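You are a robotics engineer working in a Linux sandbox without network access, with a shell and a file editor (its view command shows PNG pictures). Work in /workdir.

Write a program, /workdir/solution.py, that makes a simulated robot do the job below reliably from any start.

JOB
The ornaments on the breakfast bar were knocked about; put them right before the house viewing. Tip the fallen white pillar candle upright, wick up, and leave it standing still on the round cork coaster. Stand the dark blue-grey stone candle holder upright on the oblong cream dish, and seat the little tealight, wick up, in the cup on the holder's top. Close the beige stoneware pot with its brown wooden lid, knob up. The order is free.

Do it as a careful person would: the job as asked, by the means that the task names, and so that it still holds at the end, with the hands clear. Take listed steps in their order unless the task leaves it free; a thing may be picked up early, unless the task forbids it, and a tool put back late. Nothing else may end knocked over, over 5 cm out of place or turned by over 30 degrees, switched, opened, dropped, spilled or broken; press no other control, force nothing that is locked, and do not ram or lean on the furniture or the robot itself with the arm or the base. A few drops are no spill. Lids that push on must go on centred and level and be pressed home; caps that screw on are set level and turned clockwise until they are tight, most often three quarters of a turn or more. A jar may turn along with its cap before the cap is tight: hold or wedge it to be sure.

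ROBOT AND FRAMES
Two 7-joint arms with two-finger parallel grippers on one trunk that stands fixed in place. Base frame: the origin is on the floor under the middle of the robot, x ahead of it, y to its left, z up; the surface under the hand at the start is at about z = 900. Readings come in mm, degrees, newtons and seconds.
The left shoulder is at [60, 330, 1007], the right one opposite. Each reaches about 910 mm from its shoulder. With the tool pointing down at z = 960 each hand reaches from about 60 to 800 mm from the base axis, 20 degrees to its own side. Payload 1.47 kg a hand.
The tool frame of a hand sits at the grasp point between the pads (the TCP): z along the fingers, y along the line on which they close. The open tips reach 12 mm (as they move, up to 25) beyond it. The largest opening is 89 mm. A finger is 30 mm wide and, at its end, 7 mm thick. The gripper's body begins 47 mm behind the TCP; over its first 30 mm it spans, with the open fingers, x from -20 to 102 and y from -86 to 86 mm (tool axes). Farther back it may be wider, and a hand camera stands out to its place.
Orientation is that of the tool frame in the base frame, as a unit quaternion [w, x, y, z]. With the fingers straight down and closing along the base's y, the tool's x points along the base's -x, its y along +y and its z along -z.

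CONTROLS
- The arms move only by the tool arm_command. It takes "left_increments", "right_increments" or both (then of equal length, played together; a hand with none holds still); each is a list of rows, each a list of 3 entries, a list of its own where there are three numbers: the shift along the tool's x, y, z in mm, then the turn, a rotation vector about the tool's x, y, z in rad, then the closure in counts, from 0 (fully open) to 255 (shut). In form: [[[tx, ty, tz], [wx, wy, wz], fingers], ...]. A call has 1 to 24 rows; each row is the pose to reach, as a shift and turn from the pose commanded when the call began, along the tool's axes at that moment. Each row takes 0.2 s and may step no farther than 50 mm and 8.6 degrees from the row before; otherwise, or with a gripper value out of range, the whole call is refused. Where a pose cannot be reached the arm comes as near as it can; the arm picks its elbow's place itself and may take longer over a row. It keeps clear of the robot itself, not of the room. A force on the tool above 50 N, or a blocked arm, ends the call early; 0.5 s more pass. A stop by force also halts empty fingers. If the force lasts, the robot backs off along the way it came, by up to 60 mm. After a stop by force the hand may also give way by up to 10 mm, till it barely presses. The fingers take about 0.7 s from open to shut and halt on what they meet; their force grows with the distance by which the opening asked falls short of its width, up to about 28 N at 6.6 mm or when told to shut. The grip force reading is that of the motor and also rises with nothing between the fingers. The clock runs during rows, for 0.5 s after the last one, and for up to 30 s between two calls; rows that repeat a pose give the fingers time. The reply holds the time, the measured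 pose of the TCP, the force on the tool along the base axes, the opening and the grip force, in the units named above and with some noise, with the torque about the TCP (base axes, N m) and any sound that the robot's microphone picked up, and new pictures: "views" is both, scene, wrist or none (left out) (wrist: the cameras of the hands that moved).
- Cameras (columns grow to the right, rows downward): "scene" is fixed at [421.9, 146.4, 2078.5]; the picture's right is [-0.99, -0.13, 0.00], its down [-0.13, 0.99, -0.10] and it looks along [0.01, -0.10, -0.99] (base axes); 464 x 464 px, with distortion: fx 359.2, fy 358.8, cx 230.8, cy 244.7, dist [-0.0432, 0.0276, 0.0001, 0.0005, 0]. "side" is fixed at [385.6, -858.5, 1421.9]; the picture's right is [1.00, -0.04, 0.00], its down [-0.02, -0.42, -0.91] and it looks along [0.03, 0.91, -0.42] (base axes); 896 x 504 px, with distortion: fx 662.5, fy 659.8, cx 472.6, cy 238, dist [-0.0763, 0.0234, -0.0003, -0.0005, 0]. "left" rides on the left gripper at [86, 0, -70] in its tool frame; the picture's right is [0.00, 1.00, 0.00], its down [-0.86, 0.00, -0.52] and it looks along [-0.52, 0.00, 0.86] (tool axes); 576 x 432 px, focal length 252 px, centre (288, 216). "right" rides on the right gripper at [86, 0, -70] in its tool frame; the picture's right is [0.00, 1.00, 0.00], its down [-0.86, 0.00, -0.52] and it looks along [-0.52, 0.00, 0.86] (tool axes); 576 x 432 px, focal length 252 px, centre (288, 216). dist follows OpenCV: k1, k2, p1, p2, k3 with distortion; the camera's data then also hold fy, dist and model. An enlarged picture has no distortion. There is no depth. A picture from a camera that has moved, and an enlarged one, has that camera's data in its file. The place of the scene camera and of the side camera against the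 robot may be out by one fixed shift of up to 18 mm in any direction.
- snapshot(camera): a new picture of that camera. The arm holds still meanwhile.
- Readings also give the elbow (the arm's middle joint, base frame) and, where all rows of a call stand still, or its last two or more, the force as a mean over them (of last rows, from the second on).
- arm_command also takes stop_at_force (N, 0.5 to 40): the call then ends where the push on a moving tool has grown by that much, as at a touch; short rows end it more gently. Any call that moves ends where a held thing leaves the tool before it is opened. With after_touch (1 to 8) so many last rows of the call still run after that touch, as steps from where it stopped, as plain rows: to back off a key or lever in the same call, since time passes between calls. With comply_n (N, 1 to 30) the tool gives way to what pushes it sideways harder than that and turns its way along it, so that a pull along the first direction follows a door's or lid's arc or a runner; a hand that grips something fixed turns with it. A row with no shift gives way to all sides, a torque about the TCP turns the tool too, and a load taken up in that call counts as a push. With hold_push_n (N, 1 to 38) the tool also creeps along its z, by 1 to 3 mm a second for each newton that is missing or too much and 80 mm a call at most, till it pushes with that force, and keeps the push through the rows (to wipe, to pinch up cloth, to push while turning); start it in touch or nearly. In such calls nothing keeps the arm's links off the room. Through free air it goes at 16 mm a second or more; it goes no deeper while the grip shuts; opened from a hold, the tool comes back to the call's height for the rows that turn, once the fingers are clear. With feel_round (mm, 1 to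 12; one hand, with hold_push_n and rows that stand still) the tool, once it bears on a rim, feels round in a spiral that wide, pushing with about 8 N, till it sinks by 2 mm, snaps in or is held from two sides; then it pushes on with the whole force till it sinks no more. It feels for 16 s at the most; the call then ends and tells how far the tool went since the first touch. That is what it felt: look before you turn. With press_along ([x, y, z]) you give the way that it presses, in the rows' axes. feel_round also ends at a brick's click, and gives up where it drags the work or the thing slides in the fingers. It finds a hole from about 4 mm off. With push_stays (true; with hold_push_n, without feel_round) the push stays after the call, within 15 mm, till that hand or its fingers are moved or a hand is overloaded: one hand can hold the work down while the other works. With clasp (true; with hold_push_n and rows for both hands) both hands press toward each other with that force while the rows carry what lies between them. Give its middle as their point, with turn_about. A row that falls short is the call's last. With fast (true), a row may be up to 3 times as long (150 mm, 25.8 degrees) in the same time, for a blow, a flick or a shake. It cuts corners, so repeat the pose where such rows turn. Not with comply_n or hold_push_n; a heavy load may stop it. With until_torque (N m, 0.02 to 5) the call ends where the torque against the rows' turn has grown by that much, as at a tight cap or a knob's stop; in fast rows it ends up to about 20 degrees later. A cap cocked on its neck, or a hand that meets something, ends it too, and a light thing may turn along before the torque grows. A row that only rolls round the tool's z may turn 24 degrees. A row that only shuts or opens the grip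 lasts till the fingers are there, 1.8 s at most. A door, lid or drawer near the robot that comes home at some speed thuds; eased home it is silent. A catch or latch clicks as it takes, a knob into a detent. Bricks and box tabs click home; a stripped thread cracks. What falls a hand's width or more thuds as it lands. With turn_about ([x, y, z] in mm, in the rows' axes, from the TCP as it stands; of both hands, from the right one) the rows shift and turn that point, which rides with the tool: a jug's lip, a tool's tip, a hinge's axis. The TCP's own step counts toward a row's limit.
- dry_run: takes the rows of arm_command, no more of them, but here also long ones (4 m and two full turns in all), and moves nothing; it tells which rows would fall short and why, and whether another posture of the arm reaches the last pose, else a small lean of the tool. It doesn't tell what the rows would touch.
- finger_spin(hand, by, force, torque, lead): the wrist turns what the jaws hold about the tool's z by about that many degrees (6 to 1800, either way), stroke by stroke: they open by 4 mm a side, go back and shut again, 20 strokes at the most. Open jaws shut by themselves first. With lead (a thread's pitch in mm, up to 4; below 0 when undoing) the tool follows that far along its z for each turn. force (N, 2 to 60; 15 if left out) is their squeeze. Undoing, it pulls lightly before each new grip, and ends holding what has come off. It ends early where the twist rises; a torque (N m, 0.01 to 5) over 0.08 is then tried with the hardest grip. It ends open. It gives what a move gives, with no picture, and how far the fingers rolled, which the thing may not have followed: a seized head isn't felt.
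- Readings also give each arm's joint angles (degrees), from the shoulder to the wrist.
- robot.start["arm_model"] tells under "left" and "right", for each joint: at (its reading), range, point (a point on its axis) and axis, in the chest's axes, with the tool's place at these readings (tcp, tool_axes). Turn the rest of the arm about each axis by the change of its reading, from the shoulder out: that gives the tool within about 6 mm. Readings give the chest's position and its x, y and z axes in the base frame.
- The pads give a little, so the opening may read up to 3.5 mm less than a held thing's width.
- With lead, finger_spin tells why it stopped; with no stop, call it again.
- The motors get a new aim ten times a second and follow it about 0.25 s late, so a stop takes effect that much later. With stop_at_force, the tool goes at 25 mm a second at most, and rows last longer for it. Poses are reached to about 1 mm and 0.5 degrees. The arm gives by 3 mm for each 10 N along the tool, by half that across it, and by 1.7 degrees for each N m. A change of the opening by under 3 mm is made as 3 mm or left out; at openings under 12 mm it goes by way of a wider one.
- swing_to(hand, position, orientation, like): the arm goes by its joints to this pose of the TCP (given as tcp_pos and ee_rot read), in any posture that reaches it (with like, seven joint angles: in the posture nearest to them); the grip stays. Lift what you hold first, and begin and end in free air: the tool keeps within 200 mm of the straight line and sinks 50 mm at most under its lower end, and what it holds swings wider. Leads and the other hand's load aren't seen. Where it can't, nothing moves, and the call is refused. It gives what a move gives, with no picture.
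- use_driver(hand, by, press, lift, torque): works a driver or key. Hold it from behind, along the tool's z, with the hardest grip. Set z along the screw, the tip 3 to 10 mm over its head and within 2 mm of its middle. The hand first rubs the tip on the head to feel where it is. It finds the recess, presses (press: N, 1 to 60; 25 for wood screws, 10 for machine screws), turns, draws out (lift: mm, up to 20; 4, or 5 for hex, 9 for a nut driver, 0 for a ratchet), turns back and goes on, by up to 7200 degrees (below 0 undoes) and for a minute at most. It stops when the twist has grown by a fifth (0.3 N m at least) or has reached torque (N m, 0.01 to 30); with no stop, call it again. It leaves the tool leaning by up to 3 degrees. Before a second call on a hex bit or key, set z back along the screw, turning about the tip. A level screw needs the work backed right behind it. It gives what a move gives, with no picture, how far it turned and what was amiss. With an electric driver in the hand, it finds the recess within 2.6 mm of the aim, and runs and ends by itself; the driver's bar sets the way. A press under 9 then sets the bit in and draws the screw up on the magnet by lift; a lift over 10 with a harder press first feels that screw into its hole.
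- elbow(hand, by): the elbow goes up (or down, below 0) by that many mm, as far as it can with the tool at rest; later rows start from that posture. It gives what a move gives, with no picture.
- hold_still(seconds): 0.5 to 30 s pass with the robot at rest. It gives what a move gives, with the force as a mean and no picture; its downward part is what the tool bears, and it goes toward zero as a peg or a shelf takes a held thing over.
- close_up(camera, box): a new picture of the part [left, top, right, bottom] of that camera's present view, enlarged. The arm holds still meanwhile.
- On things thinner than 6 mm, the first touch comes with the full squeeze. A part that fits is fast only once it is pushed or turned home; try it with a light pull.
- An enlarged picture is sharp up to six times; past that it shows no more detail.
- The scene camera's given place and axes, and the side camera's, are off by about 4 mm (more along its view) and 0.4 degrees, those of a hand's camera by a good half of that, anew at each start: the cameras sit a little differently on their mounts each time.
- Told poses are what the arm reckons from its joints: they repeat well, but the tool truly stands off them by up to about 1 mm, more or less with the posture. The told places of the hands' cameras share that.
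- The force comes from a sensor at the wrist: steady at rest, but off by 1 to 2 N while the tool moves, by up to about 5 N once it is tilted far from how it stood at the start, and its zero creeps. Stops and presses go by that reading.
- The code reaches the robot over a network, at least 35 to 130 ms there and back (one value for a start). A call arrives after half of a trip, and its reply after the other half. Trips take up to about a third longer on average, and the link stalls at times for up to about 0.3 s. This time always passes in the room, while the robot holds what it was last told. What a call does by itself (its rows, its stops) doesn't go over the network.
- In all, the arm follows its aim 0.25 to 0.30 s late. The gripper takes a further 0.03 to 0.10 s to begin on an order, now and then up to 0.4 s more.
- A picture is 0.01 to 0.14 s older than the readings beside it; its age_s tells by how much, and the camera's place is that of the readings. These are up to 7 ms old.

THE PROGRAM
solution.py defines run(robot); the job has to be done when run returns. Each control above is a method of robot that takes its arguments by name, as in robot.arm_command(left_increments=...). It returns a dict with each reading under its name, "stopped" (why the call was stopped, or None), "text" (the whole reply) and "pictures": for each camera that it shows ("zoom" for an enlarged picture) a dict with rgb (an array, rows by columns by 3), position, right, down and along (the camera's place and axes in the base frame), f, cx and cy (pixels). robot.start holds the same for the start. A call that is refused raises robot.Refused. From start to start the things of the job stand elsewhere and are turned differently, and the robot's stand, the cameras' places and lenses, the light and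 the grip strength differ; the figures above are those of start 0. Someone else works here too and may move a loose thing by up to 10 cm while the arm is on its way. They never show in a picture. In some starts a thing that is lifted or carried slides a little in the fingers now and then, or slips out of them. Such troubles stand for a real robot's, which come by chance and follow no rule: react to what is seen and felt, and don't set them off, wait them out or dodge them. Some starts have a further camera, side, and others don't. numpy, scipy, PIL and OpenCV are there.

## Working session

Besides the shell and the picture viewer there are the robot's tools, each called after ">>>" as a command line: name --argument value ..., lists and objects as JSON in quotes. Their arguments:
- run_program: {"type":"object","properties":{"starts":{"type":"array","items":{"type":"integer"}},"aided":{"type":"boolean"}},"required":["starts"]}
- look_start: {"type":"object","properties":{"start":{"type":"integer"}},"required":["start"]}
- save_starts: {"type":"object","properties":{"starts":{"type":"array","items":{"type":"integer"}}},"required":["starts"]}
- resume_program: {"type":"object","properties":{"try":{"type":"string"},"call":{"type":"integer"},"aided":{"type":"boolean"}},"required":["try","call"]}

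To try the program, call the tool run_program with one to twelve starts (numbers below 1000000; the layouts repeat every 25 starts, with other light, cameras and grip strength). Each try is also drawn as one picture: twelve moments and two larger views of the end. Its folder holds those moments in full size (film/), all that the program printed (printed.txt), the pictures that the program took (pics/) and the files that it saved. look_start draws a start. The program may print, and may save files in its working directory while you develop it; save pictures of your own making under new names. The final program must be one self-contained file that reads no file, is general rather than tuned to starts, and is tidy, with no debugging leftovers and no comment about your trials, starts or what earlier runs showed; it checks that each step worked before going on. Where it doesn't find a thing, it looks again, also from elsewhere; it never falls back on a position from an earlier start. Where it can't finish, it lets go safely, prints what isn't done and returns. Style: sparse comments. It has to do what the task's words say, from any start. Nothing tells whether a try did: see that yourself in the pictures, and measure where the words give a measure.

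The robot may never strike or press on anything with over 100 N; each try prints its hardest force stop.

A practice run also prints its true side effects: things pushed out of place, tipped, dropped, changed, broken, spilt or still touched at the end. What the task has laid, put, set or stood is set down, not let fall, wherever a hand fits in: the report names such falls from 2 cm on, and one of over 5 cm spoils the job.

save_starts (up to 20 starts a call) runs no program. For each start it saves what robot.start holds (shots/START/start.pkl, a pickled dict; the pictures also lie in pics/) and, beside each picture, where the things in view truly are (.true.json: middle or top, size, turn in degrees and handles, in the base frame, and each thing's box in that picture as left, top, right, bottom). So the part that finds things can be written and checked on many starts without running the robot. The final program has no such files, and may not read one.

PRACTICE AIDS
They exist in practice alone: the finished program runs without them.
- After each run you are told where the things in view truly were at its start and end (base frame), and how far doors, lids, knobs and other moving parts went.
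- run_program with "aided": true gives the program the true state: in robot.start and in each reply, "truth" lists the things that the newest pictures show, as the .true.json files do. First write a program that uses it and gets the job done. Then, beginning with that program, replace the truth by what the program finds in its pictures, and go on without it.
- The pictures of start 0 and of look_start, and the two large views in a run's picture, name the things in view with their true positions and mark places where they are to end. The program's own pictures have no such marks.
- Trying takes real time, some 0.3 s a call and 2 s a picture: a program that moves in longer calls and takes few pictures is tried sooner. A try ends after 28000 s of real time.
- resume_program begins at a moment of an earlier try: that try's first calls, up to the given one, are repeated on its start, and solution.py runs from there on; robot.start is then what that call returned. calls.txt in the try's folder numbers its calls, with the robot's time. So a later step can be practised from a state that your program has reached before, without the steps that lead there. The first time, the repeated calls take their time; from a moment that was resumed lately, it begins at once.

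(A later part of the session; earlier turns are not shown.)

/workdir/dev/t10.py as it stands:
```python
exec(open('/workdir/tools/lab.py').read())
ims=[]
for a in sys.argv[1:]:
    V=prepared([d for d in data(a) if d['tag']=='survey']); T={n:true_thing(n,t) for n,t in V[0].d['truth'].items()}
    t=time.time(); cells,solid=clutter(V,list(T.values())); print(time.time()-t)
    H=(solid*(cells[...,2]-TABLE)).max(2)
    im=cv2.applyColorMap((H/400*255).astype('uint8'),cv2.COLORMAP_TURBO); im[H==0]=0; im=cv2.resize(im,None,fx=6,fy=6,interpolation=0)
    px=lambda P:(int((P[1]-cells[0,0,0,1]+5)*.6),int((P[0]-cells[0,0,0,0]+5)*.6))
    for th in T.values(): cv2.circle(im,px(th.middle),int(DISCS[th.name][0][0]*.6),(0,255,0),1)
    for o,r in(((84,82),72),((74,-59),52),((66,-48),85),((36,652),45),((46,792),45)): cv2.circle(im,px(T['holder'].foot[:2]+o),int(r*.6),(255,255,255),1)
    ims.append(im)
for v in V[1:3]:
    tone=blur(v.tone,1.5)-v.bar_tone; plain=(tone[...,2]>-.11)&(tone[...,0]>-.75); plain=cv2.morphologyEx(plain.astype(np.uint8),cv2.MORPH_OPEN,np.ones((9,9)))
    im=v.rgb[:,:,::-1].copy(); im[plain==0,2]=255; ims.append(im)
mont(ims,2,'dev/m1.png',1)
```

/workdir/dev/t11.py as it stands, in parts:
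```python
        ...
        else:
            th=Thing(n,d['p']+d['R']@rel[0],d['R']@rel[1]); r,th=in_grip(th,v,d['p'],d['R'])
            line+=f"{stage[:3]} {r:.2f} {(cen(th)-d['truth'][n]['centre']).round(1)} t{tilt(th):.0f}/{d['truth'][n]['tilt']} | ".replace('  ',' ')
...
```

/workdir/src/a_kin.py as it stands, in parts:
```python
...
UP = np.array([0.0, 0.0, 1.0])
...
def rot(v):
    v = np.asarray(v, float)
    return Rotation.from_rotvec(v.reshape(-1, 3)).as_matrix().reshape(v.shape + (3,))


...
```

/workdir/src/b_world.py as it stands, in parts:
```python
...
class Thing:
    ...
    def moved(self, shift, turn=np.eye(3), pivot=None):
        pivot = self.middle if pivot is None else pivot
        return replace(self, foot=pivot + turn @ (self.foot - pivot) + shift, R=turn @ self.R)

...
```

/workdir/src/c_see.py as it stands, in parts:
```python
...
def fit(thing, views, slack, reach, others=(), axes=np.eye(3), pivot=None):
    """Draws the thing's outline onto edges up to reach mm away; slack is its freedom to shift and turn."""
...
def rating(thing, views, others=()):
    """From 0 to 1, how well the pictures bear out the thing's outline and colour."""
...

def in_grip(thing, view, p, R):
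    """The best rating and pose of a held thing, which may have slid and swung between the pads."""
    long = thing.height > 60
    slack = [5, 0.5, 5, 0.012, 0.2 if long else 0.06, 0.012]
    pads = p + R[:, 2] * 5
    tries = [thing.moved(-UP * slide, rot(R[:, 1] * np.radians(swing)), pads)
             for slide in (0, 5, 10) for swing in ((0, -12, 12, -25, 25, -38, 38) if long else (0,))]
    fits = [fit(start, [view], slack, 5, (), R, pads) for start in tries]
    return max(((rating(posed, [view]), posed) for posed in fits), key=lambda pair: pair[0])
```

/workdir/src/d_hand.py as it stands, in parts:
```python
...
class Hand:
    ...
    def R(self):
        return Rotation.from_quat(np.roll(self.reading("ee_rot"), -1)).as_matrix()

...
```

View /workdir/dev/m1.png

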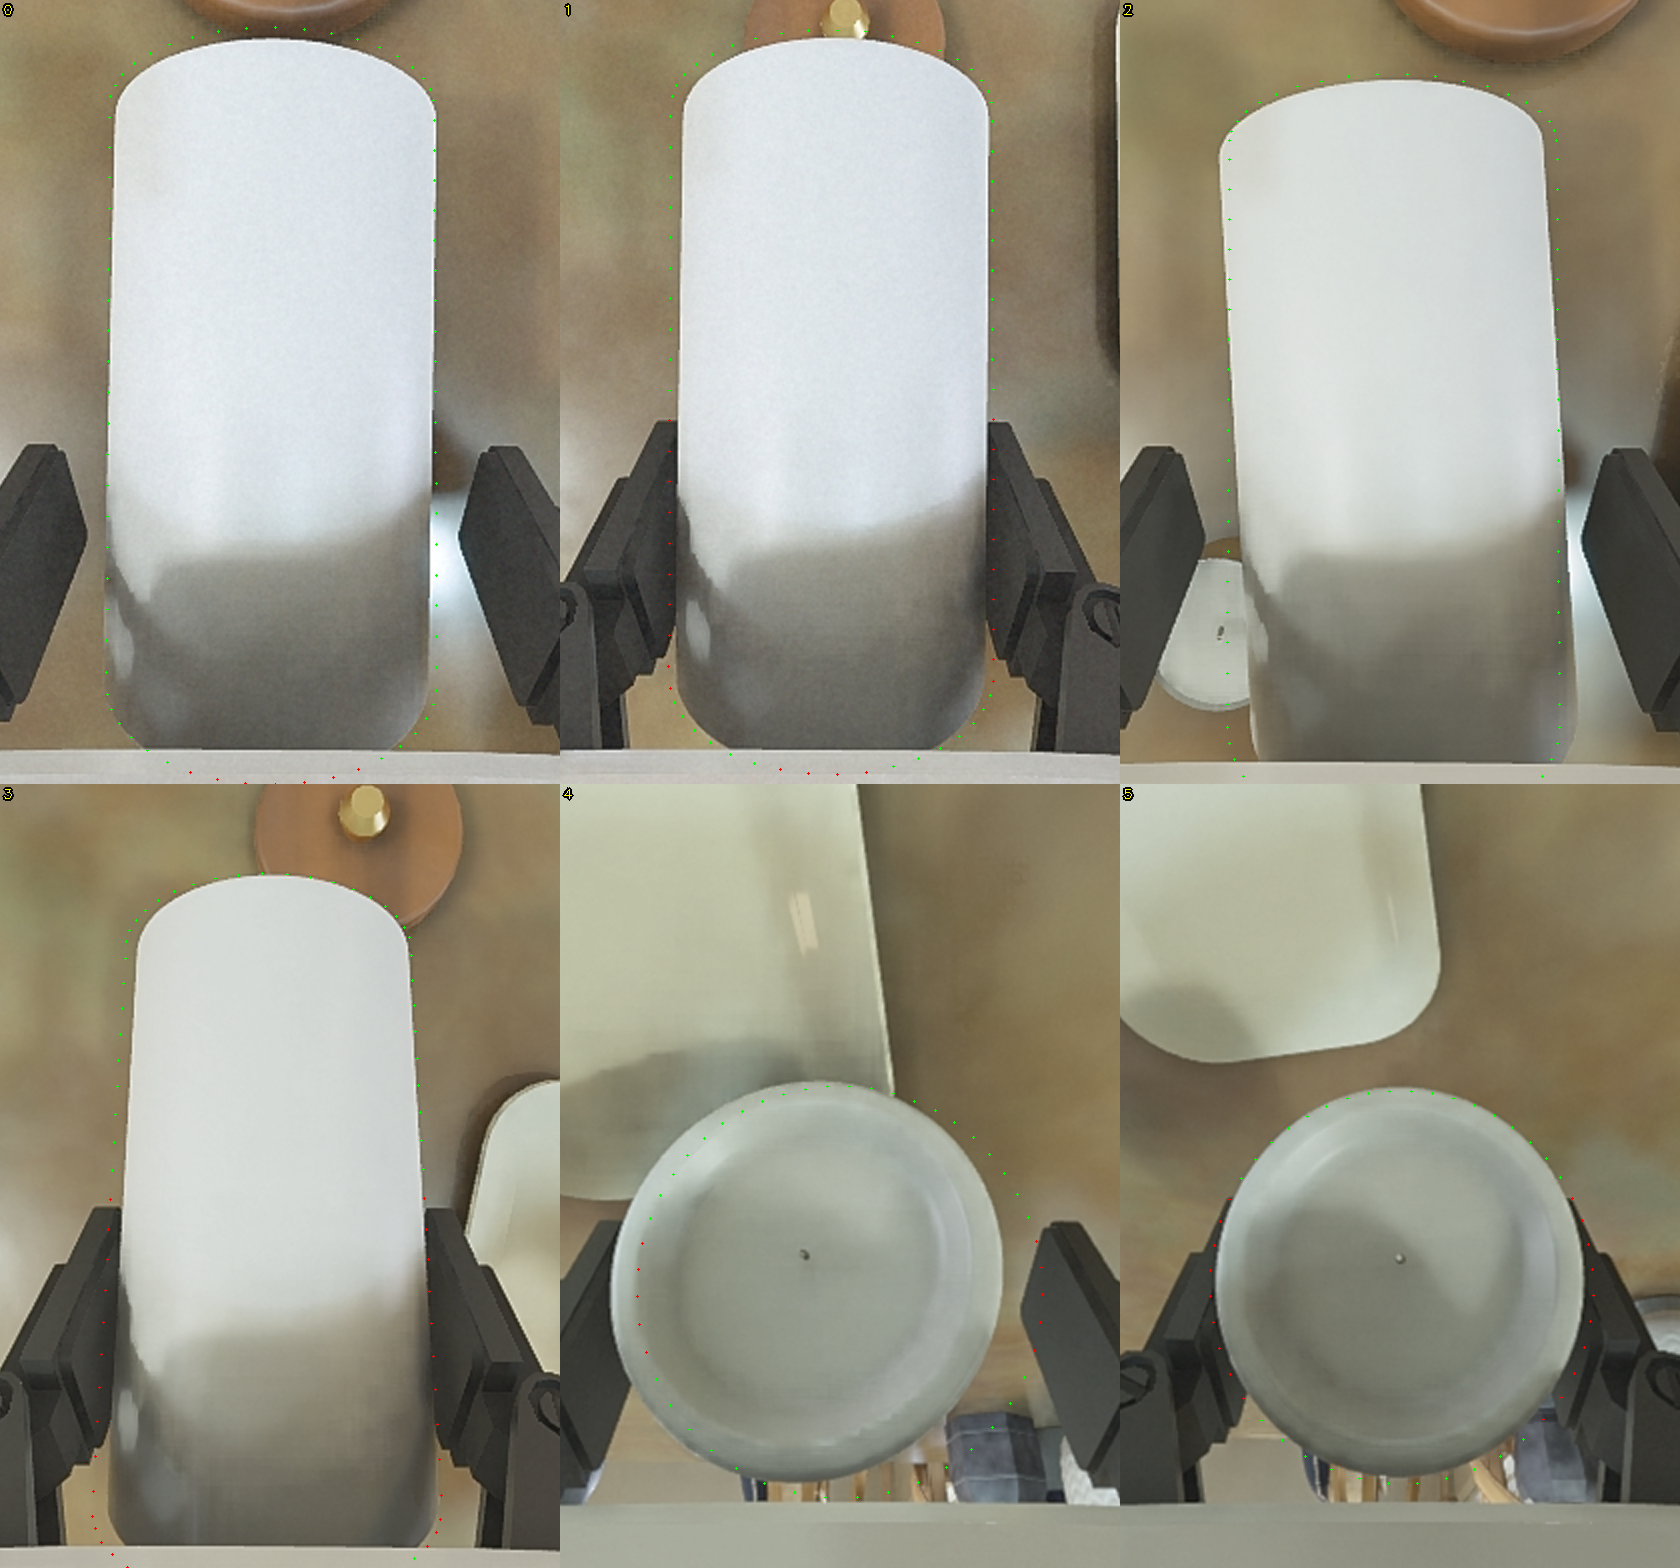

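```bash
cd /workdir && export OMP_NUM_THREADS=1 && python - <<'EOF'
s=open('src/c_see.py').read()
i=s.index('def in_grip')
s=s[:i]+'''def in_grip(thing, view, p, R, opening):
    """The best rating and pose of a held thing, which may have slid and swung between the pads."""
    long = thing.height > 60
    slack = [5, 0.5, 5, 0.012, 0.2 if long else 0.06, 0.012]
    pads = p + R[:, 2] * 5
    squeeze = R @ np.diag([1, min(1, opening / 68) if thing.name == "candle" else 1, 1]) @ R.T
    thing = replace(thing, R=squeeze @ thing.R)
    tries = [thing.moved(-UP * slide, rot(R[:, 1] * np.radians(swing)), pads)
             for slide in (0, 5, 10) for swing in ((0, -12, 12, -25, 25, -38, 38) if long else (0,))]
    fits = [fit(start, [view], slack, 5, (), R, pads) for start in tries]
    mark, posed = max(((rating(posed, [view]), posed) for posed in fits), key=lambda pair: pair[0])
    return mark, replace(posed, R=Rotation.from_matrix(np.linalg.solve(squeeze, posed.R)).as_matrix())
'''
open('src/c_see.py','w').write(s)
EOF
sed -i "s/in_grip(th,v,d\['p'\],d\['R'\])/in_grip(th,v,d['p'],d['R'],d['width'])/" dev/t11.py; python dev/t11.py 010_start0 010_start3 010_start10 010_start11 | grep cand
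```

```text
  cand hov 0.75 [0.4 2.3 1.2] t90/90 | pre 0.73 [ 0.6 1.3 -0.2] t90/90 | at 0.59 [ 0.7 0.5 -1.1] t90/90 | lif 0.66 [0.4 1.1 1.5] t58/58 | tra 0.58 [ 0.5 -1.3 0.9] t1/3 | tra 0.29 [ 0.6 -1.9 -0.4] t36/32 | dow 0.19 [ 1.4 -5.2 0.8] t36/32 | rel 0.61 [0.4 3.3 0.9] t86/94 | 
  cand hov 0.67 [-1.1 1.4 -0.9] t75/75 | pre 0.69 [-0.7 1.3 -1.4] t75/75 | at 0.55 [-5.2 0.8 2.3] t81/75 | lif 0.65 [0.4 0.9 3.5] t77/72 | tra 0.65 [ 0.3 -2.8 3.1] t31/25 | tra 0.62 [ 0.5 -1.6 0.9] t2/3 | dow 0.68 [ 0.5 -1.  1.1] t2/3 | rel 0.67 [-0.1 1.4 0.3] t0/0 | 
  cand hov 0.79 [-0.9 1.3 -0. ] t90/90 | pre 0.78 [ 0.  1.5 -0.7] t90/90 | at 0.68 [ 0.3 0.9 -1.4] t90/90 | lif 0.67 [-0.3 0.8 -0.8] t91/90 | tra 0.62 [-0.2 1.6 0. ] t32/30 | tra 0.51 [0.2 1.8 0.2] t3/4 | dow 0.48 [-0.  1.2 0.8] t2/3 | rel 0.54 [-0.3 0.9 0.8] t1/0 | 
  cand hov 0.77 [-1.6 0.2 -0.4] t90/90 | pre 0.76 [-1.2 0.3 -0.9] t90/90 | at 0.70 [-1.  0.2 -1.3] t90/90 | lif 0.69 [-1.4 0.3 0.4] t79/80 | tra 0.64 [-0.3 0.9 -0.6] t15/14 | tra 0.55 [-0.7 0.4 0.7] t8/10 | dow 0.54 [-1.  0.4 1.4] t8/10 | rel 0.61 [-0.4 0.8 0.7] t1/0 | 
```

```bash
cd /workdir && export OMP_NUM_THREADS=1 && python dev/t10.py 010_start0 010_start3 010_start10 010_start11
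```

```text
0.07662725448608398
0.07150959968566895
0.06951165199279785
0.07849407196044922
```

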